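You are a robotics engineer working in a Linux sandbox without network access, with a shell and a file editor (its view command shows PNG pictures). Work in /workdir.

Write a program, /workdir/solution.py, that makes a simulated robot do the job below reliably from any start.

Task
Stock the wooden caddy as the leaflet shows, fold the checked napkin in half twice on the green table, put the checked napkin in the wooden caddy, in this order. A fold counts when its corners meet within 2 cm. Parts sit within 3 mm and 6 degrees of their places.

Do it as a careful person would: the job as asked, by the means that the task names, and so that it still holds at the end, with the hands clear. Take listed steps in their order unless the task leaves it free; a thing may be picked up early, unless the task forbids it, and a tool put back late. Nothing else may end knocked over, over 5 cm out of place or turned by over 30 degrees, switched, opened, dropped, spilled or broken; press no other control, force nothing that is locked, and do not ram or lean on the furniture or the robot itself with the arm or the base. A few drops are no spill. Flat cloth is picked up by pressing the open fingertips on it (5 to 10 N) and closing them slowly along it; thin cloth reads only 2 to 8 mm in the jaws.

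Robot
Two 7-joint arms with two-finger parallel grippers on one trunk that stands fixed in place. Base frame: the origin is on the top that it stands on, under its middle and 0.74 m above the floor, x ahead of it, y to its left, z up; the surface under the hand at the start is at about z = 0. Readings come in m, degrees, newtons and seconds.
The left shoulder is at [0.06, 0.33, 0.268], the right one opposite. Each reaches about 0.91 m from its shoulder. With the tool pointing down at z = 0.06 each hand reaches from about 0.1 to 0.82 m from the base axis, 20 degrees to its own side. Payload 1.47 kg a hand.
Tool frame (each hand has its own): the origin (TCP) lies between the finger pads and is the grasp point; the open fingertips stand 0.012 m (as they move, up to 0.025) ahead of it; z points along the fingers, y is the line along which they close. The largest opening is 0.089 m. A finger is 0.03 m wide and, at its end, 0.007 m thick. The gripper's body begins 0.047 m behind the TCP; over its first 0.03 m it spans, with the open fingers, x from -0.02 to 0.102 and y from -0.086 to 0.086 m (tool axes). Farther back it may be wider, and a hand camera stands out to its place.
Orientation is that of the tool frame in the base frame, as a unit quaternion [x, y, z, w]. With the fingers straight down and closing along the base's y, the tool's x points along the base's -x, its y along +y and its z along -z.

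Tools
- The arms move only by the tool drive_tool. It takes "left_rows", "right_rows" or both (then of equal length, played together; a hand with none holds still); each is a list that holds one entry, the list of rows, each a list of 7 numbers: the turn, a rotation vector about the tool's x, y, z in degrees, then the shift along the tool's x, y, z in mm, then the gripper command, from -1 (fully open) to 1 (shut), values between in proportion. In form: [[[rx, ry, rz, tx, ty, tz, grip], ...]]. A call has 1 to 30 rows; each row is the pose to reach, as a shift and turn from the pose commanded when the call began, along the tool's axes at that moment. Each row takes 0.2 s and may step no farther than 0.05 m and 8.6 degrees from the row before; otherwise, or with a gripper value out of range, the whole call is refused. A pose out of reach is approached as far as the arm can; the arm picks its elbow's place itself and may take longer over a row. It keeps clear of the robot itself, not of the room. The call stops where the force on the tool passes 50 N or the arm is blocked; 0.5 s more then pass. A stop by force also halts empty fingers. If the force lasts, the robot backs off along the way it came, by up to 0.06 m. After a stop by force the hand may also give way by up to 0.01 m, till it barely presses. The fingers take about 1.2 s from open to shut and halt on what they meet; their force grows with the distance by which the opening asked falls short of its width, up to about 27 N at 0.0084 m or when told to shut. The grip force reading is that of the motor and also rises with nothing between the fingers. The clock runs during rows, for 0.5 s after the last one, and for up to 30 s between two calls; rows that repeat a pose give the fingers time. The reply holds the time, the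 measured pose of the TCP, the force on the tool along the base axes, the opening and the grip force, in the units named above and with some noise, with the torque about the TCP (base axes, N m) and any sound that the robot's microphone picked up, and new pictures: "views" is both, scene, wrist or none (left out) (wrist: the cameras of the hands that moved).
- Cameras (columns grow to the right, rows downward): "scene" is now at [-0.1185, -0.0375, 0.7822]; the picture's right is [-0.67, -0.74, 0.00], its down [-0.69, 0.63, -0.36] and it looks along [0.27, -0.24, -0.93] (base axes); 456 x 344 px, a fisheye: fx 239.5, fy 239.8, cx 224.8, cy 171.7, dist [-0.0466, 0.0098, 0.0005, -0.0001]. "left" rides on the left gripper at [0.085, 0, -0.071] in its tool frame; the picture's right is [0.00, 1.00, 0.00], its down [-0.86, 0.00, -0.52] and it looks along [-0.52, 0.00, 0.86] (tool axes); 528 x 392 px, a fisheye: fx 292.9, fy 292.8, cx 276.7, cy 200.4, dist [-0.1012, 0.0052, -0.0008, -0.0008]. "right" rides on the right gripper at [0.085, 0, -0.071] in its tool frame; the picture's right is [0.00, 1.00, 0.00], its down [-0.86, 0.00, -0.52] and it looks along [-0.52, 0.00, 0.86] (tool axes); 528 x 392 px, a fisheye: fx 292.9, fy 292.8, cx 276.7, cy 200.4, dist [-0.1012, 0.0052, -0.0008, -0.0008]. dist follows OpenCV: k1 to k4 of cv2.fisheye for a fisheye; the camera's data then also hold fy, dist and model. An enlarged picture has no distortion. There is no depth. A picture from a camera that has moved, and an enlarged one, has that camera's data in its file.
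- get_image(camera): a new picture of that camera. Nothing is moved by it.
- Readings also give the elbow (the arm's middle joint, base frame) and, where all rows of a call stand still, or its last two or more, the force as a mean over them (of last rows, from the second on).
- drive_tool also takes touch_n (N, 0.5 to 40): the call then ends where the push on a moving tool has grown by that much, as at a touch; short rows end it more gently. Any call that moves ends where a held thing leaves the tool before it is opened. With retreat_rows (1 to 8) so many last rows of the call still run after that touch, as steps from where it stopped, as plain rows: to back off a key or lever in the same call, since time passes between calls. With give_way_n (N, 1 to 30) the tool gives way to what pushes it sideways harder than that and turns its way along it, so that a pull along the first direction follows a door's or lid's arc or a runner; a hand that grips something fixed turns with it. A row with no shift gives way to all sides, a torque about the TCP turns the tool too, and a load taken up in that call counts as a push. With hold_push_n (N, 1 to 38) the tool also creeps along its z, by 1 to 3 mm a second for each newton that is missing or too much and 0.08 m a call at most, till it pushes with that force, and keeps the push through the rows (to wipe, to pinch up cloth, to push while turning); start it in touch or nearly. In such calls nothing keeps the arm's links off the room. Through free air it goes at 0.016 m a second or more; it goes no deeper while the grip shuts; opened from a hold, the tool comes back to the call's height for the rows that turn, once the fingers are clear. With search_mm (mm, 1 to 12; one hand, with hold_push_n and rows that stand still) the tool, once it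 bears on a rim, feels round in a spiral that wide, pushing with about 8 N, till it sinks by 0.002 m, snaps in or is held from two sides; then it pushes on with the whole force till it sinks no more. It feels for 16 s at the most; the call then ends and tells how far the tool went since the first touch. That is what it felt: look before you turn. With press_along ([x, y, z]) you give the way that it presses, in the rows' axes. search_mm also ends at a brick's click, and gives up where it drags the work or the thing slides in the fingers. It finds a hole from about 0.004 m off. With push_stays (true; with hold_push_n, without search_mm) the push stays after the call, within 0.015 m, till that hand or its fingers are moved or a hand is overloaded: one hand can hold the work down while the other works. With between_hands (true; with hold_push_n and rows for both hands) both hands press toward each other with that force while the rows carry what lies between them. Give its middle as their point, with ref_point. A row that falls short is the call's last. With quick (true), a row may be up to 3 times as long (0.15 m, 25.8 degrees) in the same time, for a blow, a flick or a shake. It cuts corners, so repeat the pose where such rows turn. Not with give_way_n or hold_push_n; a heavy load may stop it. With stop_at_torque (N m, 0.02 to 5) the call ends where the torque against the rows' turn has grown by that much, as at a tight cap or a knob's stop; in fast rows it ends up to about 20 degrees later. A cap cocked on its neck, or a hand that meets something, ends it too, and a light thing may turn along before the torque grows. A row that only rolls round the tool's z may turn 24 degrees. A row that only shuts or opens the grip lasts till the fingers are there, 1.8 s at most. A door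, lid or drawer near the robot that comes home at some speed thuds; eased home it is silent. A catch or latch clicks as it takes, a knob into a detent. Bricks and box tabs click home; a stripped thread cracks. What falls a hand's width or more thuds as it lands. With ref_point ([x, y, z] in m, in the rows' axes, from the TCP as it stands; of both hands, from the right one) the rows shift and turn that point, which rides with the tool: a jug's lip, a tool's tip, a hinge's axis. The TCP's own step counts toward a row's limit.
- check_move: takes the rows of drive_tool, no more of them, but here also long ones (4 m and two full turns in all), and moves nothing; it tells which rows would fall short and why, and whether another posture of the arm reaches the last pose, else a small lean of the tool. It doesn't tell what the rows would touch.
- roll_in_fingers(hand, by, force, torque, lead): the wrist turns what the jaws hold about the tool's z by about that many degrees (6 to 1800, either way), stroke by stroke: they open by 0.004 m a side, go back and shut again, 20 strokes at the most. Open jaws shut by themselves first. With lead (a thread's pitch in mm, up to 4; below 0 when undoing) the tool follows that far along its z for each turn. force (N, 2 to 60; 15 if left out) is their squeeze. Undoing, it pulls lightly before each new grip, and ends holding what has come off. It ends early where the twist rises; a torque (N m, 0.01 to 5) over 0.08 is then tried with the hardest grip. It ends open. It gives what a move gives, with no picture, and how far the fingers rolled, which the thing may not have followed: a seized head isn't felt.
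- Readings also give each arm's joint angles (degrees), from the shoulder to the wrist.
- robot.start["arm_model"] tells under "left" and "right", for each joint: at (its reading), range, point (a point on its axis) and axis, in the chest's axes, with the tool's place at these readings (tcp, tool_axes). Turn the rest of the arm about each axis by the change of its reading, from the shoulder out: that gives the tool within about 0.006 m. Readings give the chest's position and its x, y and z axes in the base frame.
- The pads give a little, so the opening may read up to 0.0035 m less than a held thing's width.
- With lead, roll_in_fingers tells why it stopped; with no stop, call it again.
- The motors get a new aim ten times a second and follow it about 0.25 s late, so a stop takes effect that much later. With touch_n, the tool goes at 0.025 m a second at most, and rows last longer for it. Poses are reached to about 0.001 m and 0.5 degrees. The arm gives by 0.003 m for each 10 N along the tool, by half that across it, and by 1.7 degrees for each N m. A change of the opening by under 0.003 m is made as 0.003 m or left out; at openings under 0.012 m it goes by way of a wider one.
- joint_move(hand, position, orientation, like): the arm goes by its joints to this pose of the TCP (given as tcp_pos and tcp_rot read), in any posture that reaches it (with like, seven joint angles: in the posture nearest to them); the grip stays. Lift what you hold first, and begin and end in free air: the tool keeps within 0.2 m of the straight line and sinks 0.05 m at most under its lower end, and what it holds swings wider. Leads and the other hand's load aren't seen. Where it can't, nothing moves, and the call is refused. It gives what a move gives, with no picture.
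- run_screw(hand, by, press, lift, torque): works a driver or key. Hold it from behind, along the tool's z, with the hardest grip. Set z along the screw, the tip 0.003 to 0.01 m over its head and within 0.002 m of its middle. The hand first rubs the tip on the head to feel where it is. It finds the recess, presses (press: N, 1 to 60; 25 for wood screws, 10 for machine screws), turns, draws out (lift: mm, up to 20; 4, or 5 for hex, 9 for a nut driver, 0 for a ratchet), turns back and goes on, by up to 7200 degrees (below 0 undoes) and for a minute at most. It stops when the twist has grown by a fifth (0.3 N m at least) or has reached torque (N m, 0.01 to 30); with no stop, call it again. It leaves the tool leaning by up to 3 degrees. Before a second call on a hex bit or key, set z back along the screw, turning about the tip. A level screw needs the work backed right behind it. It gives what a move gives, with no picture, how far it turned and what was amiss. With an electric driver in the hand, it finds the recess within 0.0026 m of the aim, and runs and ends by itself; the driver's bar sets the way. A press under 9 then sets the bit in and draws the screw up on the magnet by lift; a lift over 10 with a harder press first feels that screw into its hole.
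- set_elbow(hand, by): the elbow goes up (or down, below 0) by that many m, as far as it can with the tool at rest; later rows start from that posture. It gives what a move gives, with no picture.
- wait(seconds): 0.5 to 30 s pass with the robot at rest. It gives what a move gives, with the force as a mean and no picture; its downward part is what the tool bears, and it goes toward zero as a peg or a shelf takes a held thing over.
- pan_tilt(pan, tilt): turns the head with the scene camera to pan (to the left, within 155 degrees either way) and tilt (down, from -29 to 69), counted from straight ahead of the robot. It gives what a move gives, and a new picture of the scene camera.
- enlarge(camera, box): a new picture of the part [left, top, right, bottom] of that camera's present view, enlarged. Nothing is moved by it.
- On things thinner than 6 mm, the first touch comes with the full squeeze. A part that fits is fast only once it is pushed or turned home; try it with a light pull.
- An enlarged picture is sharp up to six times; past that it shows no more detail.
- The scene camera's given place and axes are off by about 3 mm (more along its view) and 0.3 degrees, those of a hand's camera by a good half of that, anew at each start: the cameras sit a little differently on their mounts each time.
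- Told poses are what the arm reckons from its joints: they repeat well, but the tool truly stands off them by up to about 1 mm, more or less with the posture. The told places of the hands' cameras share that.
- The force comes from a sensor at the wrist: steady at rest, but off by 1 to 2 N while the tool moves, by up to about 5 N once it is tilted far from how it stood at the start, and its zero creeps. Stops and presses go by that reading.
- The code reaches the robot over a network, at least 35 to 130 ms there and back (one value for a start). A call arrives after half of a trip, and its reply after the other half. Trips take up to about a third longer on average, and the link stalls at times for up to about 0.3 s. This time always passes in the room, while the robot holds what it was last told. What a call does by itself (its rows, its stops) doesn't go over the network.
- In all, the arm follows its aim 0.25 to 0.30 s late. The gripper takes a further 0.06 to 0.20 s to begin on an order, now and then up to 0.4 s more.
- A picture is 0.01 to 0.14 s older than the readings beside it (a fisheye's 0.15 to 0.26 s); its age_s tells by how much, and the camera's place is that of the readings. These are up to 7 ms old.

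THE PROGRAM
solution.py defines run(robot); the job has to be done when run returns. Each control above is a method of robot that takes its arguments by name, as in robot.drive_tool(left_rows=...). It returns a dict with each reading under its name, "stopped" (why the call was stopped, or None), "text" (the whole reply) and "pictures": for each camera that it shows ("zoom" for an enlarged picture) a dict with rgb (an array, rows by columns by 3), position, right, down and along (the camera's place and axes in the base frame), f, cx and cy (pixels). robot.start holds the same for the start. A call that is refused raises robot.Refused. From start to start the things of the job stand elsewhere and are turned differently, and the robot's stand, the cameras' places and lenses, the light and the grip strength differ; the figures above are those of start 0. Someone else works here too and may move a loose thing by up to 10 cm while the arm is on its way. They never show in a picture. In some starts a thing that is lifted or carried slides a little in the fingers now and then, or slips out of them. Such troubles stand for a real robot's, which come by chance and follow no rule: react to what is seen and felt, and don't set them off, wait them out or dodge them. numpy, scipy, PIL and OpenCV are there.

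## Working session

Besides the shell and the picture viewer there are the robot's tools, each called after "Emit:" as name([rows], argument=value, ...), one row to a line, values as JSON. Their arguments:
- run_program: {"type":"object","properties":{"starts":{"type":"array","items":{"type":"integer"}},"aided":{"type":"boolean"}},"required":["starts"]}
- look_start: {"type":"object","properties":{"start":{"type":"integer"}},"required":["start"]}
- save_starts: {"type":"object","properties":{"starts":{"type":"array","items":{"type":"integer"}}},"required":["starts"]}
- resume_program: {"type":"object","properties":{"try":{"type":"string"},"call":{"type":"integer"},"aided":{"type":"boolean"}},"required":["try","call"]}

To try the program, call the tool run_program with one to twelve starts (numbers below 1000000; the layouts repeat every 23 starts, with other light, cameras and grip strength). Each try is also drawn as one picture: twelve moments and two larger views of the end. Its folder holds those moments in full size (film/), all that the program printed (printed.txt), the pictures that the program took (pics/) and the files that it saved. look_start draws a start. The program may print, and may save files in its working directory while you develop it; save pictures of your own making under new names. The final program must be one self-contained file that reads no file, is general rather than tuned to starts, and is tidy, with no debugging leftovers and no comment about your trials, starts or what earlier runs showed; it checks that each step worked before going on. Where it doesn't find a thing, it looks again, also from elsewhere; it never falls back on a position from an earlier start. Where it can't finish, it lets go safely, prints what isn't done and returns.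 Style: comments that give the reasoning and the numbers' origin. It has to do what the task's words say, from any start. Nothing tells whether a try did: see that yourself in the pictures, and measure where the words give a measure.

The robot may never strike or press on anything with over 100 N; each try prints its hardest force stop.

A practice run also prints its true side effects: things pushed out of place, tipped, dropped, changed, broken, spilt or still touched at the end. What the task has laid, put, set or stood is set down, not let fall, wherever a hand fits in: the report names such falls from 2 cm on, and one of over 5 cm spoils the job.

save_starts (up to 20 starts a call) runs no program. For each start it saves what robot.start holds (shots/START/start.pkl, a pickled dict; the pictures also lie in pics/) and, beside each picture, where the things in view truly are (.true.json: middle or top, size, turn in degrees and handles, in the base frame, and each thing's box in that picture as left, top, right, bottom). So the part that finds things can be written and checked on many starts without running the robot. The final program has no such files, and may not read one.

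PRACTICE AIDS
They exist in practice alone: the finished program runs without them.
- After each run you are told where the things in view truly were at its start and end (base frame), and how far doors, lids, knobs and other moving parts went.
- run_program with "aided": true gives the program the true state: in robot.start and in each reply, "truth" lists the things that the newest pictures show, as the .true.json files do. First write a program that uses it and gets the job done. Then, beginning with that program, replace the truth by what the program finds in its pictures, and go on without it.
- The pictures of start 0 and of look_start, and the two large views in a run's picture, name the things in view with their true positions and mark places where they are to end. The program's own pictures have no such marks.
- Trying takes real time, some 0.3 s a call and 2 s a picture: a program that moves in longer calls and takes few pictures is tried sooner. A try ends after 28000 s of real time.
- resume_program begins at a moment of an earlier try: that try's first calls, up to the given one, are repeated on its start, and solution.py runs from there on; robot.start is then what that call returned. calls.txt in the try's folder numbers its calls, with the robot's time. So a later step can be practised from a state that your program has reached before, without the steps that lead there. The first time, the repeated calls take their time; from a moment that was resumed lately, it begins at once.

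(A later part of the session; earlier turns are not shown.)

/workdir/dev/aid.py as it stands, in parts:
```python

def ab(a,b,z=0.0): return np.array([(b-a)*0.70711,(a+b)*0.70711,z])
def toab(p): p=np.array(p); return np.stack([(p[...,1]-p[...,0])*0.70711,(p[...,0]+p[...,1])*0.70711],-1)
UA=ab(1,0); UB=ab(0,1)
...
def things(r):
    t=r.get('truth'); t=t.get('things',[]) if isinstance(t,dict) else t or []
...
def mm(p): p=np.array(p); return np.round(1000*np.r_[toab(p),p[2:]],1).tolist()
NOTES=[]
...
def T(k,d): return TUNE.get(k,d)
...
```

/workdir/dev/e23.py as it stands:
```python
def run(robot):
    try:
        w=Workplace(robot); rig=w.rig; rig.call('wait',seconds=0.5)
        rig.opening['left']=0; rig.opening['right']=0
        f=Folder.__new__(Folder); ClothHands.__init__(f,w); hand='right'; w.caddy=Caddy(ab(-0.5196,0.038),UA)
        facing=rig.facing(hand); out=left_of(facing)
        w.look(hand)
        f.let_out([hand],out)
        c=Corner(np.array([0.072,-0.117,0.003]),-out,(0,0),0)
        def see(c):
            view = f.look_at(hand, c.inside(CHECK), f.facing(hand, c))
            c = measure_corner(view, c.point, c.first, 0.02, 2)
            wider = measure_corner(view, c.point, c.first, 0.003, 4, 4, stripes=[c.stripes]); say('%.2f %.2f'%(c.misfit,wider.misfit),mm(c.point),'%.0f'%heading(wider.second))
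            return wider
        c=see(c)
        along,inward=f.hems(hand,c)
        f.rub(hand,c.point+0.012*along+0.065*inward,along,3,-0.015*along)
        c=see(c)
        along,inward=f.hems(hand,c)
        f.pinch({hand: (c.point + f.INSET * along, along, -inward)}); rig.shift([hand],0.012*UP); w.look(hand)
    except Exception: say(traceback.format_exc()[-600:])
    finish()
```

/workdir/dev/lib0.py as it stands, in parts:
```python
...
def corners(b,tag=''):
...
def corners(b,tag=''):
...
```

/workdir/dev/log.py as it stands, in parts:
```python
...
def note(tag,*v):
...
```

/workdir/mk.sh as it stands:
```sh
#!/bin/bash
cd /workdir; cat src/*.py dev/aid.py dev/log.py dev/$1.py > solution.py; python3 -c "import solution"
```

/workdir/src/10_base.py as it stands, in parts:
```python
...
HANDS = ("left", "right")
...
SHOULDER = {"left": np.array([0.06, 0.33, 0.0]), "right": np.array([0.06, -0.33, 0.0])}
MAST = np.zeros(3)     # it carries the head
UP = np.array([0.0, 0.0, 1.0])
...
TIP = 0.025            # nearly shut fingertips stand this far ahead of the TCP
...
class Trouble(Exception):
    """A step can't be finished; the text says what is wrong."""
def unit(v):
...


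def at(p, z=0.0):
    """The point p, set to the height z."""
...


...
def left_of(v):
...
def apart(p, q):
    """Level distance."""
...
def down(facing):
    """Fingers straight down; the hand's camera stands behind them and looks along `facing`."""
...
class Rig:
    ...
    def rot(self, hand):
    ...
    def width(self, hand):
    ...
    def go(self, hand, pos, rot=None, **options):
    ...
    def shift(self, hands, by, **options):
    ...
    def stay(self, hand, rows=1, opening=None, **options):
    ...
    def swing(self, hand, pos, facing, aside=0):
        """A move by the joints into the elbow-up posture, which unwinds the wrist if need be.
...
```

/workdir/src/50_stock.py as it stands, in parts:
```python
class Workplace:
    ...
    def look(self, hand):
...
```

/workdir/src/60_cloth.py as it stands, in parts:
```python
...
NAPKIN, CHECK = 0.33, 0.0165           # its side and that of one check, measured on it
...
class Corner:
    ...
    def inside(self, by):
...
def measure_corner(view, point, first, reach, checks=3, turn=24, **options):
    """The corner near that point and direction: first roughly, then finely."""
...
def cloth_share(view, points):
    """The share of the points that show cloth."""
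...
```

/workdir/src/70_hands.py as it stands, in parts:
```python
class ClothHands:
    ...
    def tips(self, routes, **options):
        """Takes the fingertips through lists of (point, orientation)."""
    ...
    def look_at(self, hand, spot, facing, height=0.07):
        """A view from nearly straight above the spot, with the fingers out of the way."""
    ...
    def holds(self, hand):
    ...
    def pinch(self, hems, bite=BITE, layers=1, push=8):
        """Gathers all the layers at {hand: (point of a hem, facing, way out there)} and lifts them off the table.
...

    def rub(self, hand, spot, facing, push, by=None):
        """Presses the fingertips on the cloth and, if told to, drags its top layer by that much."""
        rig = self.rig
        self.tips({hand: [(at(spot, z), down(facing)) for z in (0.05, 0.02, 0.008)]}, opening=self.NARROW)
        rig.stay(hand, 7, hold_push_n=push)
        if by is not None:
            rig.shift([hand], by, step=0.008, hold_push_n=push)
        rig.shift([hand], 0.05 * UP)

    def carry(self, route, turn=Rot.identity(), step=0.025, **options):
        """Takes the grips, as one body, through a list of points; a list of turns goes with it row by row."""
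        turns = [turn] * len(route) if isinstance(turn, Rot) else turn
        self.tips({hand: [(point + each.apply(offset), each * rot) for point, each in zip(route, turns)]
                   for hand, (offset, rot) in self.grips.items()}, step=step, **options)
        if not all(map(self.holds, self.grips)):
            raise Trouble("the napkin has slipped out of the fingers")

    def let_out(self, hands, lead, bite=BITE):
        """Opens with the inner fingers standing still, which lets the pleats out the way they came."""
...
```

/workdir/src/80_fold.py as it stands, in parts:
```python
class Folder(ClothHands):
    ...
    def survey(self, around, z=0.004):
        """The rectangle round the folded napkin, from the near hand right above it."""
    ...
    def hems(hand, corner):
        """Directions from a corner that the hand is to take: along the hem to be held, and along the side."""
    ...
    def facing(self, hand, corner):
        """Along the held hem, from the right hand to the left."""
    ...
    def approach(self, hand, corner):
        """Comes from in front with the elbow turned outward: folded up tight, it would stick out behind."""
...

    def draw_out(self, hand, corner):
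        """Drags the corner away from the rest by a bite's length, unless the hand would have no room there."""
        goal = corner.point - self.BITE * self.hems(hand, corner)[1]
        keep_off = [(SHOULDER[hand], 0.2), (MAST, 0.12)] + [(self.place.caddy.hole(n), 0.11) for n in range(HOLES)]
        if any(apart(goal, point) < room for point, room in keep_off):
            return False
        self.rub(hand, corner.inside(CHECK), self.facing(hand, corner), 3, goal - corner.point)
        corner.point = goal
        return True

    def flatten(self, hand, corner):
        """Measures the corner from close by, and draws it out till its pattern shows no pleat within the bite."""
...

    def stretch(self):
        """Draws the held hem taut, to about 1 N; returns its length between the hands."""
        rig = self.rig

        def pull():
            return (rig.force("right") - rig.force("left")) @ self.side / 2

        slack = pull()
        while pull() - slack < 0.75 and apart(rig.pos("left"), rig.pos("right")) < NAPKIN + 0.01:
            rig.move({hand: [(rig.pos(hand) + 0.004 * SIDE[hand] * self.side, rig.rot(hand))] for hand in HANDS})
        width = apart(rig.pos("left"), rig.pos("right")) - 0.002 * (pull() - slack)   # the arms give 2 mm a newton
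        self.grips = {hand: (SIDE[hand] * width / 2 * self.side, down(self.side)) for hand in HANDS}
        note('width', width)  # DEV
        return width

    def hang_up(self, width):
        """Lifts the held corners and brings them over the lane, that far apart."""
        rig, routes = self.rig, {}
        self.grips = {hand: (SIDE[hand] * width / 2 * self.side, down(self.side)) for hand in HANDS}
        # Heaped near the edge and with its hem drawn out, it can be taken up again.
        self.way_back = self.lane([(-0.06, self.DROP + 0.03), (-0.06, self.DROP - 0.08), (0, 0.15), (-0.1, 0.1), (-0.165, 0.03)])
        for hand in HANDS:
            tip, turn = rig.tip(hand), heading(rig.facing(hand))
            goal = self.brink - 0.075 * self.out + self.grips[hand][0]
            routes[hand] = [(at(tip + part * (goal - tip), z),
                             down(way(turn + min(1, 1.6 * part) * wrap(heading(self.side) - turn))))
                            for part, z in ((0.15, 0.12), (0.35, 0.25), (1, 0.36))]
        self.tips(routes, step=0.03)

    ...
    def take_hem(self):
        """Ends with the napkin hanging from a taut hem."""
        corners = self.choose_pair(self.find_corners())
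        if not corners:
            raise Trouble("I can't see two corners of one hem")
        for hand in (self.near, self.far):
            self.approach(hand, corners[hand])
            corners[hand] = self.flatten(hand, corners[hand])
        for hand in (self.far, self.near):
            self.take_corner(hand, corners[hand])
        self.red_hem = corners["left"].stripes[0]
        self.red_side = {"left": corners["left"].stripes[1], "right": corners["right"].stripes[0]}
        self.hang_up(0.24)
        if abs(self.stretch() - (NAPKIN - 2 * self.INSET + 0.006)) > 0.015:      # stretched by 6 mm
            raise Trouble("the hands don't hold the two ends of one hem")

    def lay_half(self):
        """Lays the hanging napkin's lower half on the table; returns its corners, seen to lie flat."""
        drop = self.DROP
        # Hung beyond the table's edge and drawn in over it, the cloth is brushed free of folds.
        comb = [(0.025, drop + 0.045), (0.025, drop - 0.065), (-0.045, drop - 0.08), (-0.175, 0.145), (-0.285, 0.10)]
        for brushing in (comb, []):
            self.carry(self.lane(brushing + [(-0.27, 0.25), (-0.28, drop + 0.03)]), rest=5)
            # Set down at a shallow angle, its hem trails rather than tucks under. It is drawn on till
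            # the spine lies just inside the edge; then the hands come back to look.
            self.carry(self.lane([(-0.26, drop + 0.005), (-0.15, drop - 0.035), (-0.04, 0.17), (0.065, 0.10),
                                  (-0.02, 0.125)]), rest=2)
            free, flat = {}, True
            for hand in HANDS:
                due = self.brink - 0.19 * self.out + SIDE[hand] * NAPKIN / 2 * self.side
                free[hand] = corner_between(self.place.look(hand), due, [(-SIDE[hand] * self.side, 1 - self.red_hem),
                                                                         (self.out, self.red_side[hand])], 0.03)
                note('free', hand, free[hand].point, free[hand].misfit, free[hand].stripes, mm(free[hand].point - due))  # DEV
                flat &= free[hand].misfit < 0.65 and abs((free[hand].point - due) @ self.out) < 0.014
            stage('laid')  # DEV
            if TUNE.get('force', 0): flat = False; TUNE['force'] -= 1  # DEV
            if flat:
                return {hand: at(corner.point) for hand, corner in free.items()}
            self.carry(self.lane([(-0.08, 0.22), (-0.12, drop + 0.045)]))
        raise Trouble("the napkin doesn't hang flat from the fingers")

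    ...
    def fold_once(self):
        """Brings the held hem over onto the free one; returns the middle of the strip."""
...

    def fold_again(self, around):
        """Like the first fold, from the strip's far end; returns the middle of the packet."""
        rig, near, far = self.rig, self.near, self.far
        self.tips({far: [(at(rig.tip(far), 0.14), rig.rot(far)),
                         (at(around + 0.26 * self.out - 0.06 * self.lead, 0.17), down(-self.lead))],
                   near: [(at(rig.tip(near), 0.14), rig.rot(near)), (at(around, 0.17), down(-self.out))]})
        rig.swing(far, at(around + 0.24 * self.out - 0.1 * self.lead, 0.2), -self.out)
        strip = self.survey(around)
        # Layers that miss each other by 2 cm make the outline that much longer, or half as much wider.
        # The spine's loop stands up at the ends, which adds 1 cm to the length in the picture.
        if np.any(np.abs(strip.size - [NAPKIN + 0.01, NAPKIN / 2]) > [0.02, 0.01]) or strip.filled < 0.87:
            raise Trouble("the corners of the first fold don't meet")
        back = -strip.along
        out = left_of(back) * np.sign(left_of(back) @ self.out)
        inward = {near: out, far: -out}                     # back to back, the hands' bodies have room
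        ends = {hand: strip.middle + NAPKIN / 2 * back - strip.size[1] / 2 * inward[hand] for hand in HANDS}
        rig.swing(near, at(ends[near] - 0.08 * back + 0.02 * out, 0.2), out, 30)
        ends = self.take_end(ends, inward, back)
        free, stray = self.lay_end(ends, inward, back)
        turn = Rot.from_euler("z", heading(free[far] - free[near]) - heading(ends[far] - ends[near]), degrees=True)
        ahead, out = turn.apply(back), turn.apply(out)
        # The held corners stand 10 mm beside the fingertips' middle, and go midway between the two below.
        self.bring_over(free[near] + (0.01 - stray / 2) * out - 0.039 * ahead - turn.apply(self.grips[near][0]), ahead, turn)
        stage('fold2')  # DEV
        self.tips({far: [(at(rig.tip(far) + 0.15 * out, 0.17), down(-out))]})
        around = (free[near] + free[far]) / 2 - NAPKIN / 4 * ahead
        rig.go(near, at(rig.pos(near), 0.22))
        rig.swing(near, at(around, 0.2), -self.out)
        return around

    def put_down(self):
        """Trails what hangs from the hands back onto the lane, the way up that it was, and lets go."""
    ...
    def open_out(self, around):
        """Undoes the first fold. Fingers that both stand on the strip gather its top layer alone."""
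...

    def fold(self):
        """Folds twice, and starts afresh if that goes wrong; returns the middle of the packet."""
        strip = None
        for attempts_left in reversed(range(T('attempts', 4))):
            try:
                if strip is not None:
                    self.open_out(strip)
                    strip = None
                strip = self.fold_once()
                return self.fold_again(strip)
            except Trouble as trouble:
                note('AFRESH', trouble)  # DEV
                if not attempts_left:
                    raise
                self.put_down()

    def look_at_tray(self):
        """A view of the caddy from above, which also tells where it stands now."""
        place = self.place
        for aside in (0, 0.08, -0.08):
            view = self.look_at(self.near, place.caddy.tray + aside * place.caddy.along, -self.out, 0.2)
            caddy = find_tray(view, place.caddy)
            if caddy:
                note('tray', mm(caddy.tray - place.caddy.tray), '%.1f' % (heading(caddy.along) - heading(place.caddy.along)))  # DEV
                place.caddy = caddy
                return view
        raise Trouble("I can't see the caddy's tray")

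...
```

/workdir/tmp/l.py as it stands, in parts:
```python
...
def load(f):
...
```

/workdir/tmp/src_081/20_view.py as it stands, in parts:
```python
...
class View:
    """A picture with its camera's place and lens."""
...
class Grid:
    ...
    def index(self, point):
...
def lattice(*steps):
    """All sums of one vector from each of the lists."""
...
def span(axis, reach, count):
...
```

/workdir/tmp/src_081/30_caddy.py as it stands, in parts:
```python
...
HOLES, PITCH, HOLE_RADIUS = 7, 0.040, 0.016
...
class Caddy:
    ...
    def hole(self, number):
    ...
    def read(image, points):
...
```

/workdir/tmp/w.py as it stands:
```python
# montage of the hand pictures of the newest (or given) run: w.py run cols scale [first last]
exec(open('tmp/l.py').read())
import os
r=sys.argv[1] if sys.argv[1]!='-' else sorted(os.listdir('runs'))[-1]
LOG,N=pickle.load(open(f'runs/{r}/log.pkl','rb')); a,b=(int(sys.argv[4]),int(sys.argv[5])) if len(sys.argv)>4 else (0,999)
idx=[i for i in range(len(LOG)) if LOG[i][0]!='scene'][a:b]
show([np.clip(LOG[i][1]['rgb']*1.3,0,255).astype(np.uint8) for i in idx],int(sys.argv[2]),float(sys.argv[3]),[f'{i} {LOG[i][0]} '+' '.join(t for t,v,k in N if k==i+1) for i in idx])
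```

Emit:
resume_program(try="086_start67", call=48)

```text
start 67: the program ran to its end; ended at 104 s after 22 calls; force stops 0; side effects: napkin is still touched; picture: runs/097_start67/film.png
truly, at the start (base frame, m): white shaker middle [0.717, -0.297, 0.048], turned 135.0 degrees; black shaker middle [0.674, -0.419, 0.048], turned 135.0 degrees; red sauce bottle middle [0.552, -0.462, 0.055], turned 135.0 degrees; green sauce bottle middle [0.729, -0.364, 0.055], turned 135.0 degrees; orange sauce bottle middle [0.607, -0.407, 0.055], turned 135.0 degrees; ranch bottle middle [0.662, -0.352, 0.055], turned 135.0 degrees; lime juice bottle middle [0.619, -0.474, 0.055], turned 135.0 degrees; checked napkin middle [0.194, 0.027, 0.014], its own corners [[0.247, 0.031, 0.001], [0.231, -0.056, 0.004], [0.12, -0.092, 0.001], [0.168, 0.155, 0.001]], 35% lying open; green table top [0.214, -0.26, 0.0], turned 135.0 degrees; wooden caddy top [0.508, -0.227, 0.006], turned 135.0 degrees; table caddy leaflet middle [0.334, -0.637, 0.133], turned 153.0 degrees; wooden caddy middle [0.486, -0.249, 0.015], turned 135.0 degrees
truly, at the end (base frame, m): white shaker middle [0.717, -0.297, 0.048], turned 135.0 degrees; black shaker middle [0.674, -0.419, 0.048], turned 135.0 degrees; red sauce bottle middle [0.552, -0.462, 0.055], turned 135.0 degrees; green sauce bottle middle [0.729, -0.364, 0.055], turned 135.0 degrees; orange sauce bottle middle [0.607, -0.407, 0.055], turned 135.0 degrees; ranch bottle middle [0.662, -0.352, 0.055], turned 135.0 degrees; lime juice bottle middle [0.619, -0.474, 0.055], turned 135.0 degrees; checked napkin middle [0.191, 0.02, 0.015], its own corners [[0.247, 0.031, 0.001], [0.231, -0.055, 0.001],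 [0.1, -0.113, 0.021], [0.189, 0.129, 0.021]], 35% lying open; wooden caddy top [0.508, -0.227, 0.006], turned 135.0 degrees; wooden caddy middle [0.486, -0.249, 0.015], turned 135.0 degrees
0.49 0.99 [-126.8, -30.3, 3.0] 112 0.31 0.66 [-133.2, -38.1, 3.0] 108 rw2.0[14,-14,-15,19,8:1.2] elb-329@4 real 92
```

```bash
cd /workdir; python3 tmp/w.py - 2 1.2
```

```text
(no output)
```

View /workdir/tmp/a.png

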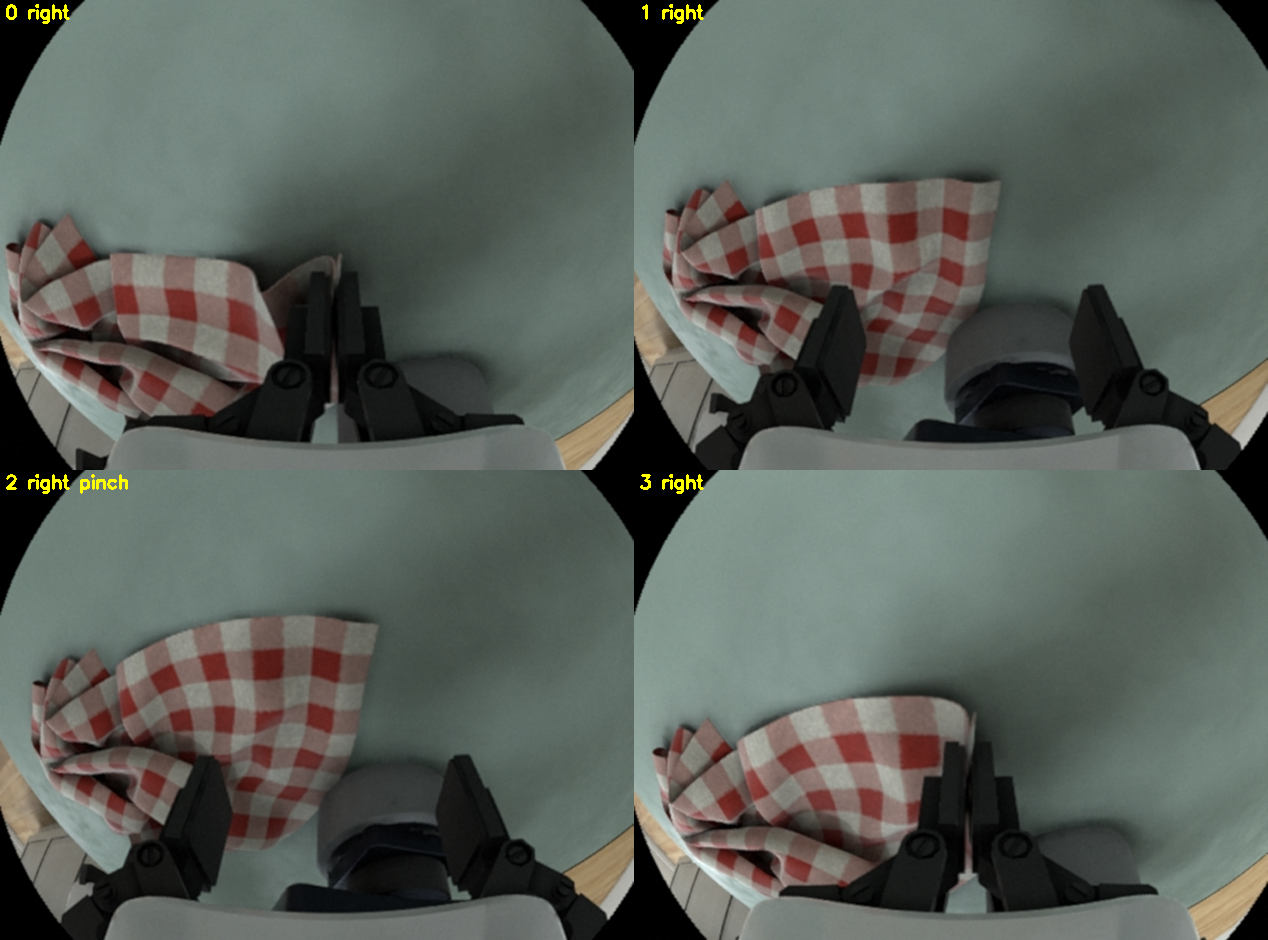

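```bash
cd /workdir; sed -i '/^        w.look(hand)$/d; /f.let_out/d' dev/e23.py; sed -i "s/rig.opening\['right'\]=0$/rig.opening['right']=0.08/" dev/e23.py; ./mk.sh e23
```

```text
(no output)
```

Emit:
resume_program(try="086_start103", call=42)

```text
start 103: the program ran to its end; ended at 86 s after 15 calls; force stops 0; side effects: napkin is still touched; picture: runs/098_start103/film.png
truly, at the start (base frame, m): white shaker middle [0.717, -0.297, 0.048], turned 135.0 degrees; black shaker middle [0.674, -0.419, 0.048], turned 135.0 degrees; red sauce bottle middle [0.552, -0.462, 0.055], turned 135.0 degrees; green sauce bottle middle [0.729, -0.364, 0.055], turned 135.0 degrees; orange sauce bottle middle [0.607, -0.407, 0.055], turned 135.0 degrees; ranch bottle middle [0.662, -0.352, 0.055], turned 135.0 degrees; lime juice bottle middle [0.619, -0.474, 0.055], turned 135.0 degrees; checked napkin middle [0.194, 0.027, 0.014], its own corners [[0.247, 0.031, 0.001], [0.231, -0.055, 0.004], [0.12, -0.092, 0.001], [0.168, 0.155, 0.001]], 35% lying open; green table top [0.214, -0.26, 0.0], turned 135.0 degrees; wooden caddy top [0.508, -0.227, 0.006], turned 135.0 degrees; table caddy leaflet middle [0.293, -0.552, 0.133], turned 147.0 degrees; wooden caddy middle [0.486, -0.249, 0.015], turned 135.0 degrees
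truly, at the end (base frame, m): white shaker middle [0.717, -0.297, 0.048], turned 135.0 degrees; black shaker middle [0.674, -0.419, 0.048], turned 135.0 degrees; red sauce bottle middle [0.552, -0.462, 0.055], turned 135.0 degrees; green sauce bottle middle [0.729, -0.364, 0.055], turned 135.0 degrees; orange sauce bottle middle [0.607, -0.407, 0.055], turned 135.0 degrees; ranch bottle middle [0.662, -0.352, 0.055], turned 135.0 degrees; lime juice bottle middle [0.619, -0.474, 0.055], turned 135.0 degrees; checked napkin middle [0.192, 0.02, 0.015], its own corners [[0.247, 0.031, 0.001], [0.232, -0.054, 0.001], [0.106, -0.113, 0.022], [0.189, 0.13, 0.021]], 35% lying open; green table top [0.214, -0.26, 0.0], turned 135.0 degrees; wooden caddy top [0.508, -0.227, 0.006], turned 135.0 degrees; wooden caddy middle [0.486, -0.249, 0.015], turned 135.0 degrees
0.21 0.46 [-128.9, -29.6, 3.0] 112 0.19 0.37 [-139.1, -34.4, 3.0] 109 rw2.3[3:1.3] elb-308@8 real 152
```

```bash
cd /workdir; python3 tmp/w.py - 3 1.0
```

```text
(no output)
```

View /workdir/tmp/a.png

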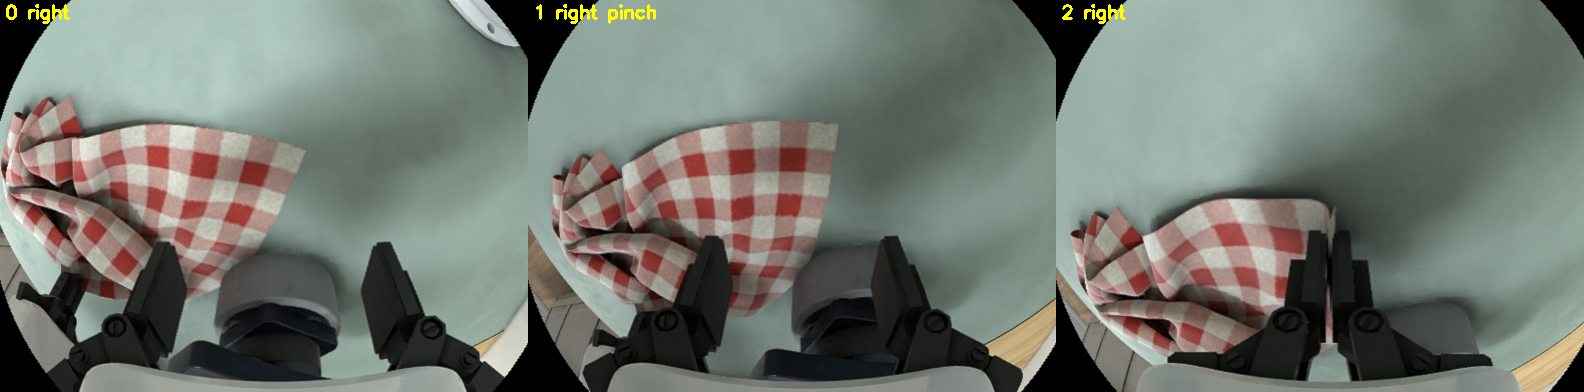

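```bash
cd /workdir; python3 - <<'E'
exec(open('tmp/l.py').read())
for r,i,g in (('087_start67',0,0),('090_start67',6,0),('091_start67',2,0),('093_start103',1,0),('095_start103',1,0),('092_start67',2,1),('094_start86',1,1),('096_start86',1,1),('097_start67',3,1),('098_start103',2,1),('088_start67',8,1)):
    LOG,N=pickle.load(open(f'runs/{r}/log.pkl','rb')); l=LOG[i]; V=View(l[1]); pos,q=l[3]['right']; R=Rot.from_quat(q)
    tip=pos+R.apply([0,0,TIP]); along=unit(at(R.apply([-1,0,0]))); inward=-left_of(along)
    print(r,g,['%.2f'%cloth_share(V,tip-e*along+np.linspace(0.01,0.035,26)[:,None]*inward) for e in (0.012,0.015,0.018,0.021,0.024,0.027)])
E
```

```text
087_start67 0 ['0.65', '0.46', '0.15', '0.00', '0.00', '0.00']
090_start67 0 ['0.92', '0.77', '0.92', '0.73', '0.19', '0.00']
091_start67 0 ['0.85', '0.65', '0.42', '0.27', '0.00', '0.00']
093_start103 0 ['0.65', '0.38', '0.00', '0.00', '0.00', '0.00']
095_start103 0 ['0.42', '0.23', '0.00', '0.00', '0.00', '0.00']
092_start67 1 ['1.00', '0.96', '0.96', '0.65', '0.73', '0.73']
094_start86 1 ['1.00', '1.00', '1.00', '0.73', '0.77', '0.81']
096_start86 1 ['1.00', '1.00', '0.88', '0.77', '0.77', '0.81']
097_start67 1 ['1.00', '1.00', '1.00', '0.65', '0.62', '0.62']
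098_start103 1 ['1.00', '0.88', '0.65', '0.65', '0.69', '1.00']
088_start67 1 ['1.00', '1.00', '0.96', '0.73', '0.69', '0.69']
```

```bash
cd /workdir; python3 - <<'E'
s=open('src/80_fold.py').read()
a=s.index("    def draw_out(self"); b=s.index("    def stretch(self")
new='''    def inspect(self, hand, corner):
        """The corner as measured from close by, and whether its pattern shows it flat as far in as the fingers go."""
        view = self.look_at(hand, corner.inside(CHECK), self.facing(hand, corner))
        corner = measure_corner(view, corner.point, corner.first, 0.02, 2, stripes=[corner.stripes])
        wider = measure_corner(view, corner.point, corner.first, 0.003, 4, 4, stripes=[corner.stripes])
        note('corner', hand, corner.point, corner.misfit, wider.point, wider.misfit)  # DEV
        if corner.misfit > 0.8:
            raise Trouble("the napkin's corner isn't where I saw it")
        return (wider, True) if wider.misfit < 0.5 else (corner, False)

    def smooth(self, hand, corner, spot, by):
        """Drags the cloth at a spot near the corner, unless the hand would have no room where the corner goes."""
        keep_off = [(SHOULDER[hand], 0.2), (MAST, 0.12)] + [(self.place.caddy.hole(n), 0.11) for n in range(HOLES)]
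        if any(apart(corner.point + by, point) < room for point, room in keep_off):
            return False
        self.rub(hand, spot, self.facing(hand, corner), by)
        corner.point = corner.point + by
        return True

    def draw_out(self, hand, corner):
        """Draws the corner away from the rest, a bite's length at a time, till no pleat crosses it."""
        for drags_left in (2, 1, 0):
            corner, flat = self.inspect(hand, corner)
            if flat or not drags_left or not self.smooth(hand, corner, corner.inside(CHECK),
                                                         -self.BITE * self.hems(hand, corner)[1]):
                return corner

    def snagged(self, hand, corner):
        """Whether the cloth stands up behind the inner finger; it should slope down from the pinch and hide the table.

        Only the right hand's camera stands outside the side hem, where that shows."""
        along, inward = self.hems(hand, corner)
        behind = lattice([self.rig.tip(hand) - self.INSET * along + 0.022 * inward], span(along, 0.003, 3), span(inward, 0.012, 25))
        note('snag', '%.2f' % cloth_share(self.place.look(hand), behind)) if hand == "right" else 0  # DEV
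        return hand == "right" and cloth_share(self.place.look(hand), behind) < 0.4

    def take_corner(self, hand, corner):
        for tries_left in (2, 1, 0):
            # Drawing out raises a ridge toward the corner, which the fingers would catch; so the side is spread.
            along, inward = self.hems(hand, corner)
            self.smooth(hand, corner, corner.point + 0.012 * along + 0.065 * inward, -0.012 * along)
            corner, _ = self.inspect(hand, corner)
            along, inward = self.hems(hand, corner)
            self.pinch({hand: (corner.point + self.INSET * along, self.facing(hand, corner), -inward)})
            self.rig.shift([hand], 0.012 * UP, rest=1)
            doubled = self.rig.width(hand) > self.ONE_LAYER
            if self.holds(hand) and not doubled and not (tries_left and self.snagged(hand, corner)):
                return
            self.let_out([hand], -inward)
            if doubled:
                corner = self.draw_out(hand, corner)
        raise Trouble("I can't pinch a single corner of the napkin")

'''
s=s[:a]+new+s[b:]
s=s.replace("corners[hand] = self.flatten(hand, corners[hand])","corners[hand] = self.draw_out(hand, corners[hand])")
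open('src/80_fold.py','w').write(s)
s=open('src/70_hands.py').read()
a=s.index("    def rub(self"); b=s.index("    def carry(self")
s=s[:a]+'''    def rub(self, hand, spot, facing, by):
        """Drags the cloth by that much under the fingertips, which press with 3 N."""
        rig = self.rig
        self.tips({hand: [(at(spot, z), down(facing)) for z in (0.05, 0.02, 0.008)]}, opening=self.NARROW)
        rig.stay(hand, 7, hold_push_n=3)
        rig.shift([hand], by, step=0.008, hold_push_n=3)
        rig.shift([hand], 0.05 * UP)

'''+s[b:]
open('src/70_hands.py','w').write(s)
E
python3 - <<'E'
exec(open('/workdir/tmp/l.py').read())
print(toab(SHOULDER['right']), [round(apart(ab(a,b),SHOULDER['right']),3) for a,b in ((-0.133,-0.031),(-0.144,-0.036),(-0.151,-0.035))])
E
```

```text
[-0.28 -0.19] [0.214, 0.203, 0.2]
```

```bash
cd /workdir; python3 - <<'E'
s=open('src/80_fold.py').read()
s=s.replace("""                                                         -self.BITE * self.hems(hand, corner)[1]):
                return corner
""","""                                                         -self.BITE * self.hems(hand, corner)[1]):
                return corner, flat
""")
a=s.index("    def take_corner(self"); b=s.index("    def stretch(self")
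s=s[:a]+'''    def take_corner(self, hand, corner, spread):
        """Drawing out raises a ridge toward the corner, which can snag on the fingers; spreading the side smooths it."""
        for tries_left in (2, 1, 0):
            if spread:
                along, inward = self.hems(hand, corner)
                self.smooth(hand, corner, corner.point + 0.012 * along + 0.065 * inward, -0.012 * along)
            corner, _ = self.inspect(hand, corner)
            along, inward = self.hems(hand, corner)
            self.pinch({hand: (corner.point + self.INSET * along, self.facing(hand, corner), -inward)})
            self.rig.shift([hand], 0.012 * UP, rest=1)
            doubled = self.rig.width(hand) > self.ONE_LAYER
            spread = self.holds(hand) and tries_left and self.snagged(hand, corner)
            if self.holds(hand) and not doubled and not spread:
                return
            self.let_out([hand], -inward)
            if doubled:
                corner, spread = self.draw_out(hand, corner)
        raise Trouble("I can't pinch a single corner of the napkin")

'''+s[b:]
s=s.replace("""        for hand in (self.near, self.far):
            self.approach(hand, corners[hand])
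            corners[hand] = self.draw_out(hand, corners[hand])
        for hand in (self.far, self.near):
            self.take_corner(hand, corners[hand])
""","""        flat = {}
        for hand in (self.near, self.far):
            self.approach(hand, corners[hand])
            corners[hand], flat[hand] = self.draw_out(hand, corners[hand])
        for hand in (self.far, self.near):
            self.take_corner(hand, corners[hand], spread=flat[hand])
""")
s=s.replace("keep_off = [(SHOULDER[hand], 0.2),","keep_off = [(SHOULDER[hand], 0.19),")
# approach: keep off the other hand
open('src/80_fold.py','w').write(s)
E
grep -n "def approach" -A6 src/80_fold.py; python3 - <<'E'
exec(open('/workdir/tmp/l.py').read())
for c in (np.array([0.168,0.155,0]),ab(-0.025,0.17),ab(-0.02,0.19)):
    ahead=unit(at(c-SHOULDER['left']+[0.2,0,0])); print(mm(c),mm(c+0.1*ahead),apart(c,SHOULDER['left']),apart(c+0.04*UA,SHOULDER['left']))
E
```

```text
86:    def approach(self, hand, corner):
87-        """Comes from in front with the elbow turned outward: folded up tight, it would stick out behind."""
88-        ahead = unit(at(corner.point - SHOULDER[hand] + [0.2, 0, 0]))
89-        self.rig.swing(hand, at(corner.point + 0.1 * ahead, 0.17), self.facing(hand, corner), 30 * (hand == self.near))
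90-
91-    def inspect(self, hand, corner):
92-        """The corner as measured from close by, and whether its pattern shows it flat as far in as the fingers go."""
[-9.2, 228.4, 0.0] [-105.6, 254.9, 0.0] 0.20564289435815672 0.16697318397491256
[-25.0, 170.0, 0.0] [-124.5, 179.9, 0.0] 0.2404339156639616 0.205267844924199
[-20.0, 190.0, 0.0] [-118.8, 205.6, 0.0] 0.227691498091826 0.19123243005123372
```

```bash
cd /workdir; python3 - <<'E'
s=open('src/80_fold.py').read()
s=s.replace("""        self.rig.swing(hand, at(corner.point + 0.1 * ahead, 0.17), self.facing(hand, corner), 30 * (hand == self.near))
""","""        with suppress(Trouble):                             # close to the other hand, only straight moves are allowed
            self.rig.swing(hand, at(corner.point + 0.1 * ahead, 0.17), self.facing(hand, corner), 30 * (hand == self.near))
""")
s=s.replace("(0, 0.15), (-0.1, 0.1), (-0.165, 0.03)])","(0, 0.15), (-0.06, 0.08),\n                                   (-0.11, 0.035), (-0.17, 0.03)])")
a=s.index("    def fold_again(self"); b=s.index("        back = -strip.along")
s=s[:a]+'''    def survey_strip(self, around):
        """Clears the hands from the first fold and measures it."""
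        rig, near, far = self.rig, self.near, self.far
        raised = {hand: (at(rig.tip(hand), max(0.14, rig.tip(hand)[2])), rig.rot(hand)) for hand in HANDS}
        self.tips({far: [raised[far], (at(around + 0.26 * self.out - 0.06 * self.lead, 0.17), down(-self.lead))],
                   near: [raised[near], (at(around, 0.17), down(-self.out))]})
        rig.swing(far, at(around + 0.24 * self.out - 0.1 * self.lead, 0.2), -self.out)
        return self.survey(around)

    def fold_again(self, strip):
        """Like the first fold, from the strip's far end; returns the middle of the packet."""
        rig, near, far = self.rig, self.near, self.far
'''+s[b:]
a=s.index("    def fold(self)"); b=s.index("    def look_at_tray")
s=s[:a]+'''    def fold(self):
        """Folds twice, going back a step where one goes wrong; returns the middle of the packet."""
        middle, askew = None, False
        for attempts_left in reversed(range(T('attempts', 5))):
            try:
                if askew:
                    self.open_out(middle)
                    middle, askew = None, False
                if middle is None:
                    middle = self.fold_once()
                strip = self.survey_strip(middle)
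                # Layers that miss each other by 2 cm make the outline that much longer, or half as much wider.
                # The spine's loop stands up at the ends, which adds 1 cm to the length in the picture.
                askew = np.any(np.abs(strip.size - [NAPKIN + 0.01, NAPKIN / 2]) > [0.02, 0.01]) or strip.filled < 0.87
                if askew:
                    raise Trouble("the corners of the first fold don't meet")
                return self.fold_again(strip)
            except Trouble as trouble:
                note('AFRESH', trouble)  # DEV
                if not attempts_left:
                    raise
                self.put_down()

'''+s[b:]
open('src/80_fold.py','w').write(s)
E
./mk.sh full
```

```text
(no output)
```

Emit:
run_program(starts=[104,105,106,107,108,109,110,111,112,113,114,115], aided=true)

```text
start 104: the program ran to its end; ended at 574 s after 372 calls; force stops 0; side effects: none; picture: runs/099_start104/film.png
truly, at the start (base frame, m): white shaker middle [0.717, -0.297, 0.048], turned 135.0 degrees; black shaker middle [0.674, -0.419, 0.048], turned 135.0 degrees; red sauce bottle middle [0.552, -0.462, 0.055], turned 135.0 degrees; green sauce bottle middle [0.729, -0.364, 0.055], turned 135.0 degrees; orange sauce bottle middle [0.607, -0.407, 0.055], turned 135.0 degrees; ranch bottle middle [0.662, -0.352, 0.055], turned 135.0 degrees; lime juice bottle middle [0.619, -0.474, 0.055], turned 135.0 degrees; checked napkin middle [0.194, 0.027, 0.014], its own corners [[0.247, 0.031, 0.001], [0.231, -0.055, 0.004], [0.12, -0.092, 0.001], [0.168, 0.155, 0.001]], 35% lying open; green table top [0.214, -0.26, 0.0], turned 135.0 degrees; wooden caddy top [0.508, -0.227, 0.006], turned 135.0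 degrees; table caddy leaflet middle [0.359, -0.606, 0.133], turned 116.0 degrees; wooden caddy middle [0.486, -0.249, 0.015], turned 135.0 degrees; bottle board middle [0.654, -0.399, 0.004], turned 135.0 degrees
truly, at the end (base frame, m): white shaker middle [0.476, -0.424, 0.048], turned 135.0 degrees; black shaker middle [0.447, -0.396, 0.048], turned 135.0 degrees; red sauce bottle middle [0.42, -0.367, 0.055], turned 137.0 degrees; green sauce bottle middle [0.391, -0.339, 0.055], turned 134.0 degrees; orange sauce bottle middle [0.364, -0.31, 0.055], turned 136.0 degrees; ranch bottle middle [0.335, -0.282, 0.055], turned 135.0 degrees; lime juice bottle middle [0.308, -0.254, 0.055], turned 135.0 degrees; checked napkin middle [0.51, -0.213, 0.012], its own corners [[0.404, -0.19, 0.008], [0.407, -0.184, 0.007], [0.401, -0.191, 0.007], [0.407, -0.189, 0.009]], 23% lying open; green table top [0.214, -0.26, 0.0], turned 135.0 degrees; wooden caddy top [0.506, -0.227, 0.006], turned 134.0 degrees; wooden caddy middle [0.484, -0.248, 0.015], turned 134.0 degrees; bottle board middle [0.654, -0.399, 0.004], turned 135.0 degrees; table caddy leaflet middle [0.359, -0.606, 0.133], turned 116.0 degrees; soup bowl middle [0.368, 0.679, 0.194], turned -135.0 degrees
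Done: the caddy is stocked, and the napkin lies in it, folded twice.
search short@71 cr(0.30 0.78) cr(0.19 0.40) cl(0.21 0.56) cl(0.21 0.58) lw1.9[11,3:1.0] cr(0.18 0.36) rw2.4[7:1.3] snag 0.84 D286 f(0:2,3 0.39 6,1) f(1:-2,1 0.28 3,3) 
 fold1@205 -5,-4 -8,6 | P(350,169 0.92) el( 0.14 10,1) er(0:1,-4 0.12 8,-0) lw4.1[12,11,-6,-2:1.0] rw3.5[-2,-4,-29,1:2.6] over 0.00 
 pinched2 0,-3,3 -7,4,0 J-157 | 
 again@226 -6,-4 -8,4 | el( 0.20 -1,-2) er(0:1,-3 0.12 5,4) lw4.3[15,1:1.3] rw3.2[-19,-1:2.3] over 0.00 
 pinched2 0,0,4 -7,3,0 J-156 | 
 again@240 -10,-0 -7,3 | el( 0.18 1,3) er(0:2,-1 0.09 9,4) lw4.3[3:1.7] rw3.5[1:1.7] over 0.00 
 pinched2 0,4,4 -6,1,0 J-156 | 
 hung 0,4,4 1,-10,4 J-150 | el( 0.17 14,-12) er(1:2,1 0.30 -1,9) t(1:-2,1 0.36 g6,-10) stray 16.8 
 laid2 0,4,4 -11,-19,4 J-161 | 
 hung 0,4,4 -4,-7,3 J-148 | el( 0.19 14,-13) er(1:2,1 0.29 -5,4) t(1:-1,2 0.36 g8,-5) stray 12.9 
 laid2 1,4,3 -8,-14,1 J-156 | 
 hung 0,3,3 -5,-6,3 J-146 | el( 0.17 14,-10) er(1:3,1 0.29 -3,8) t(1:-1,1 0.37 g7,-8) stray 12.7 
 laid2 0,3,3 -8,-13,1 J-155 | 
 hung -1,4,3 -6,-6,3 J-146 | el( 0.18 13,-9) er(1:3,1 0.27 -4,9) t(1:-1,1 0.37 g8,-8) stray 12.3 
 laid2 1,4,4 -8,-14,0 J-155 | 
 hung 1,4,4 -6,-6,3 J-146 | el( 0.18 13,-5) er(1:3,1 0.28 -3,12) t(1:-1,1 0.37 g7,-12) stray 12.9 
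 laid2 0,3,4 -8,-13,0 J-155 | AFRESH the strip doesn't lie flat P(348,171 0.92) el( 0.20 7,-5) er(0:2,-1 0.18 4,6) lw4.1[8,7:1.7] rw4.3[-21,6:2.3] over 0.00 
 pinched2 0,3,2 1,-6,0 J-155 | 
 hung 1,2,1 -2,-5,3 J-148 | el( 0.29 4,-13) er(1:2,-1 0.23 0,-6) t(1:-2,0 0.38 g4,5) stray 10.0 
 laid2 0,3,1 -7,-11,1 J-160 | 
 hung 1,2,2 0,-4,3 J-146 | el( 0.30 4,-14) er(1:2,-1 0.21 -1,-8) t(1:-1,0 0.37 g4,7) stray 9.3 
 laid2 0,3,1 -6,-10,1 J-156 | 
 hung 0,3,2 -1,-4,3 J-144 | el( 0.29 2,-8) er(1:3,0 0.21 0,-1) t(1:-1,0 0.35 g4,1) stray 9.2 
 laid2 1,2,1 -6,-10,1 J-155 | 
 hung 1,2,2 -2,-4,3 J-144 | el( 0.29 3,-9) er(1:2,0 0.20 -2,-2) t(1:-2,1 0.37 g6,2) stray 8.6 
 laid2 1,2,2 -6,-9,1 J-155 | 
 fold2@352 -6,-9 -4,-8 -5,-9 M11 | W(292,319) tray [-0.1, -1.4, 0.0] -0.2 P(173,178 0.91) rw5.9[12:2.5] 
 pinched@365 -6,-11 -4,-3 -2,-8 M13 | 
 tray@370 -1,-9 -4,-4 -2,-6 M9 | W(293,317) tray [0.6, 0.6, 0.0] 0.1 room [8.5, 14.3, 6.0] [36.  1.] [0.167 0.172] elb-328@134 real 1776

start 105: the program ran to its end; ended at 401 s after 267 calls; force stops 0; side effects: none; picture: runs/099_start105/film.png
truly, at the start (base frame, m): white shaker middle [0.717, -0.297, 0.048], turned 135.0 degrees; black shaker middle [0.674, -0.419, 0.048], turned 135.0 degrees; red sauce bottle middle [0.552, -0.462, 0.055], turned 135.0 degrees; green sauce bottle middle [0.729, -0.364, 0.055], turned 135.0 degrees; orange sauce bottle middle [0.607, -0.407, 0.055], turned 135.0 degrees; ranch bottle middle [0.662, -0.352, 0.055], turned 135.0 degrees; lime juice bottle middle [0.619, -0.474, 0.055], turned 135.0 degrees; checked napkin middle [0.194, 0.027, 0.014], its own corners [[0.247, 0.031, 0.001], [0.231, -0.055, 0.004], [0.12, -0.092, 0.001], [0.168, 0.155, 0.001]], 35% lying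 open; green table top [0.214, -0.26, 0.0], turned 135.0 degrees; wooden caddy top [0.508, -0.227, 0.006], turned 135.0 degrees; table caddy leaflet middle [0.33, -0.631, 0.133], turned 139.0 degrees; wooden caddy middle [0.486, -0.249, 0.015], turned 135.0 degrees
truly, at the end (base frame, m): white shaker middle [0.479, -0.425, 0.048], turned 135.0 degrees; black shaker middle [0.45, -0.397, 0.048], turned 135.0 degrees; red sauce bottle middle [0.422, -0.369, 0.055], turned 135.0 degrees; green sauce bottle middle [0.394, -0.34, 0.055], turned 135.0 degrees; orange sauce bottle middle [0.366, -0.312, 0.055], turned 136.0 degrees; ranch bottle middle [0.338, -0.284, 0.055], turned 135.0 degrees; lime juice bottle middle [0.309, -0.255, 0.055], turned 135.0 degrees; checked napkin middle [0.505, -0.219, 0.01], its own corners [[0.394, -0.219, 0.008], [0.397, -0.212, 0.008], [0.392, -0.216, 0.007], [0.395, -0.219, 0.009]], 24% lying open; green table top [0.214, -0.26, 0.0], turned 135.0 degrees; wooden caddy top [0.508, -0.227, 0.006], turned 135.0 degrees; wooden caddy middle [0.486, -0.249, 0.015], turned 135.0 degrees; bottle board middle [0.654, -0.399, 0.004], turned 135.0 degrees; table caddy leaflet middle [0.33, -0.631, 0.133], turned 139.0 degrees
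Done: the caddy is stocked, and the napkin lies in it, folded twice.
short@70 cr(0.31 0.77) cr(0.19 0.40) cl(0.20 0.59) cl(0.19 0.55) lw2.0[9:1.3] cr(0.21 0.43) rw2.0[-2:1.3] snag 0.88 TOUCH@194 D280 f(0:3,-4 0.40 0,-13) f(1:0,2 0.26 -2,2) 
 fold1@204 -4,4 -6,7 | P(349,167 0.92) el( 0.12 7,-4) er(0:3,-1 0.13 5,-1) lw3.6[4:1.7] rw5.2[4:1.7] over 0.00 
 pinched2 1,-1,3 -6,3,0 J-158 | 
 hung 1,-1,2 -5,-2,2 J-150 | el( 0.27 4,-16) er(1:3,-0 0.27 4,1) t(1:-0,2 0.37 g-0,-3) stray 12.6 
 laid2 1,-1,3 -6,-13,-1 J-161 | 
 hung 0,-1,3 -3,-1,2 J-145 | el( 0.25 -2,-12) er(1:3,2 0.24 0,5) t(1:-0,2 0.38 g3,-5) stray 10.0 
 laid2 0,-1,2 -8,-10,-1 J-156 | 
 hung 0,-1,3 -3,0,3 J-143 | el( 0.26 -1,-13) er(1:3,1 0.22 -1,3) t(1:-1,1 0.37 g4,-4) stray 8.7 
 laid2 1,-1,2 -7,-10,-1 J-156 | 
 fold2@247 -7,-10 -1,-8 -1,-8 M12 | W(288,313) tray [0.0, -1.5, 0.0] -0.0 P(171,176 0.89) rw4.9[7:2.5] 
 pinched@260 -8,-9 -1,-6 -2,-8 M12 | 
 tray@265 1,-6 -4,-6 -3,-7 M8 | W(288,311) tray [-0.0, -0.1, 0.0] 0.0 room [5.6, 6.9, 6.0] [47. 22.] [0.165 0.169] elb-326@178 real 1060

start 106: the program ran to its end; ended at 407 s after 270 calls; force stops 0; side effects: none; picture: runs/099_start106/film.png
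truly, at the start (base frame, m): white shaker middle [0.717, -0.297, 0.048], turned 135.0 degrees; black shaker middle [0.674, -0.419, 0.048], turned 135.0 degrees; red sauce bottle middle [0.552, -0.462, 0.055], turned 135.0 degrees; green sauce bottle middle [0.729, -0.364, 0.055], turned 135.0 degrees; orange sauce bottle middle [0.607, -0.407, 0.055], turned 135.0 degrees; ranch bottle middle [0.662, -0.352, 0.055], turned 135.0 degrees; lime juice bottle middle [0.619, -0.474, 0.055], turned 135.0 degrees; checked napkin middle [0.194, 0.027, 0.014], its own corners [[0.247, 0.031, 0.001], [0.231, -0.055, 0.004], [0.12, -0.092, 0.001], [0.168, 0.155, 0.001]], 35% lying open; green table top [0.214, -0.26, 0.0], turned 135.0 degrees; wooden caddy top [0.508, -0.227, 0.006], turned 135.0 degrees; table caddy leaflet middle [0.286, -0.662, 0.133], turned 147.0 degrees; wooden caddy middle [0.486, -0.249, 0.015], turned 135.0 degrees; bottle board middle [0.654, -0.399, 0.004], turned 135.0 degrees
truly, at the end (base frame, m): white shaker middle [0.479, -0.426, 0.048], turned 135.0 degrees; black shaker middle [0.45, -0.397, 0.048], turned 136.0 degrees; red sauce bottle middle [0.423, -0.369, 0.055], turned 135.0 degrees; green sauce bottle middle [0.394, -0.341, 0.055], turned 135.0 degrees; orange sauce bottle middle [0.366, -0.312, 0.055], turned 135.0 degrees; ranch bottle middle [0.338, -0.284, 0.055], turned 135.0 degrees; lime juice bottle middle [0.31, -0.256, 0.055], turned 135.0 degrees; checked napkin middle [0.504, -0.221, 0.011], its own corners [[0.394, -0.222, 0.007], [0.397, -0.213, 0.007], [0.393, -0.218, 0.007], [0.393, -0.225, 0.008]], 24% lying open; green table top [0.214, -0.26, 0.0], turned 135.0 degrees; wooden caddy top [0.508, -0.227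, 0.006], turned 135.0 degrees; wooden caddy middle [0.486, -0.249, 0.015], turned 135.0 degrees; bottle board middle [0.654, -0.399, 0.004], turned 135.0 degrees
Done: the caddy is stocked, and the napkin lies in it, folded twice.
short@70 cr(0.33 0.75) cr(0.20 0.36) cl(0.25 0.84) cl(0.24 0.75) lw2.3[9,9,-12,-20,4:1.7] cr(0.19 0.30) rw2.3[3:1.3] snag 0.75 D287 f(0:3,1 0.34 4,-5) f(1:-1,1 0.25 -0,0) 
 fold1@208 -6,3 -6,4 | P(348,167 0.94) el( 0.15 6,-5) er(0:2,-2 0.15 7,-0) lw3.9[-3,-2,11,4,-8,-20:2.0] rw4.4[-10,-11,7,13,15,-19:2.0] over 0.00 
 pinched2 1,-4,3 -8,5,0 J-156 | 
 hung 1,-4,2 -9,-4,-2 J-148 | el( 0.29 -2,-12) er(1:2,-4 0.22 -1,1) t(1:-1,-1 0.38 g5,-4) stray 8.8 
 laid2 1,-4,2 -4,-11,1 J-160 | 
 hung 1,-4,2 -7,-1,-1 J-144 | el( 0.29 -0,-14) er(1:3,-2 0.17 -2,-3) t(1:-1,-0 0.34 g5,1) stray 6.9 
 laid2 0,-3,2 -2,-8,-1 J-156 | 
 fold2@248 -2,-8 -6,-12 -4,-8 M14 | W(288,311) tray [-1.4, -3.0, 0.0] -0.2 P(170,174 0.91) rw4.4[15,15,-1:1.6] 
 pinched@263 -3,-7 -6,-11 -5,-8 M12 | 
 tray@268 -1,-6 -6,-11 -4,-8 M13 | W(288,311) tray [0.0, -0.1, 0.0] -0.0 room [6.4, 4.3, 6.0] [48. 23.] [0.165 0.173] elb-331@133 real 1047

start 107: the program ran to its end; ended at 435 s after 271 calls; force stops 0; side effects: none; picture: runs/099_start107/film.png
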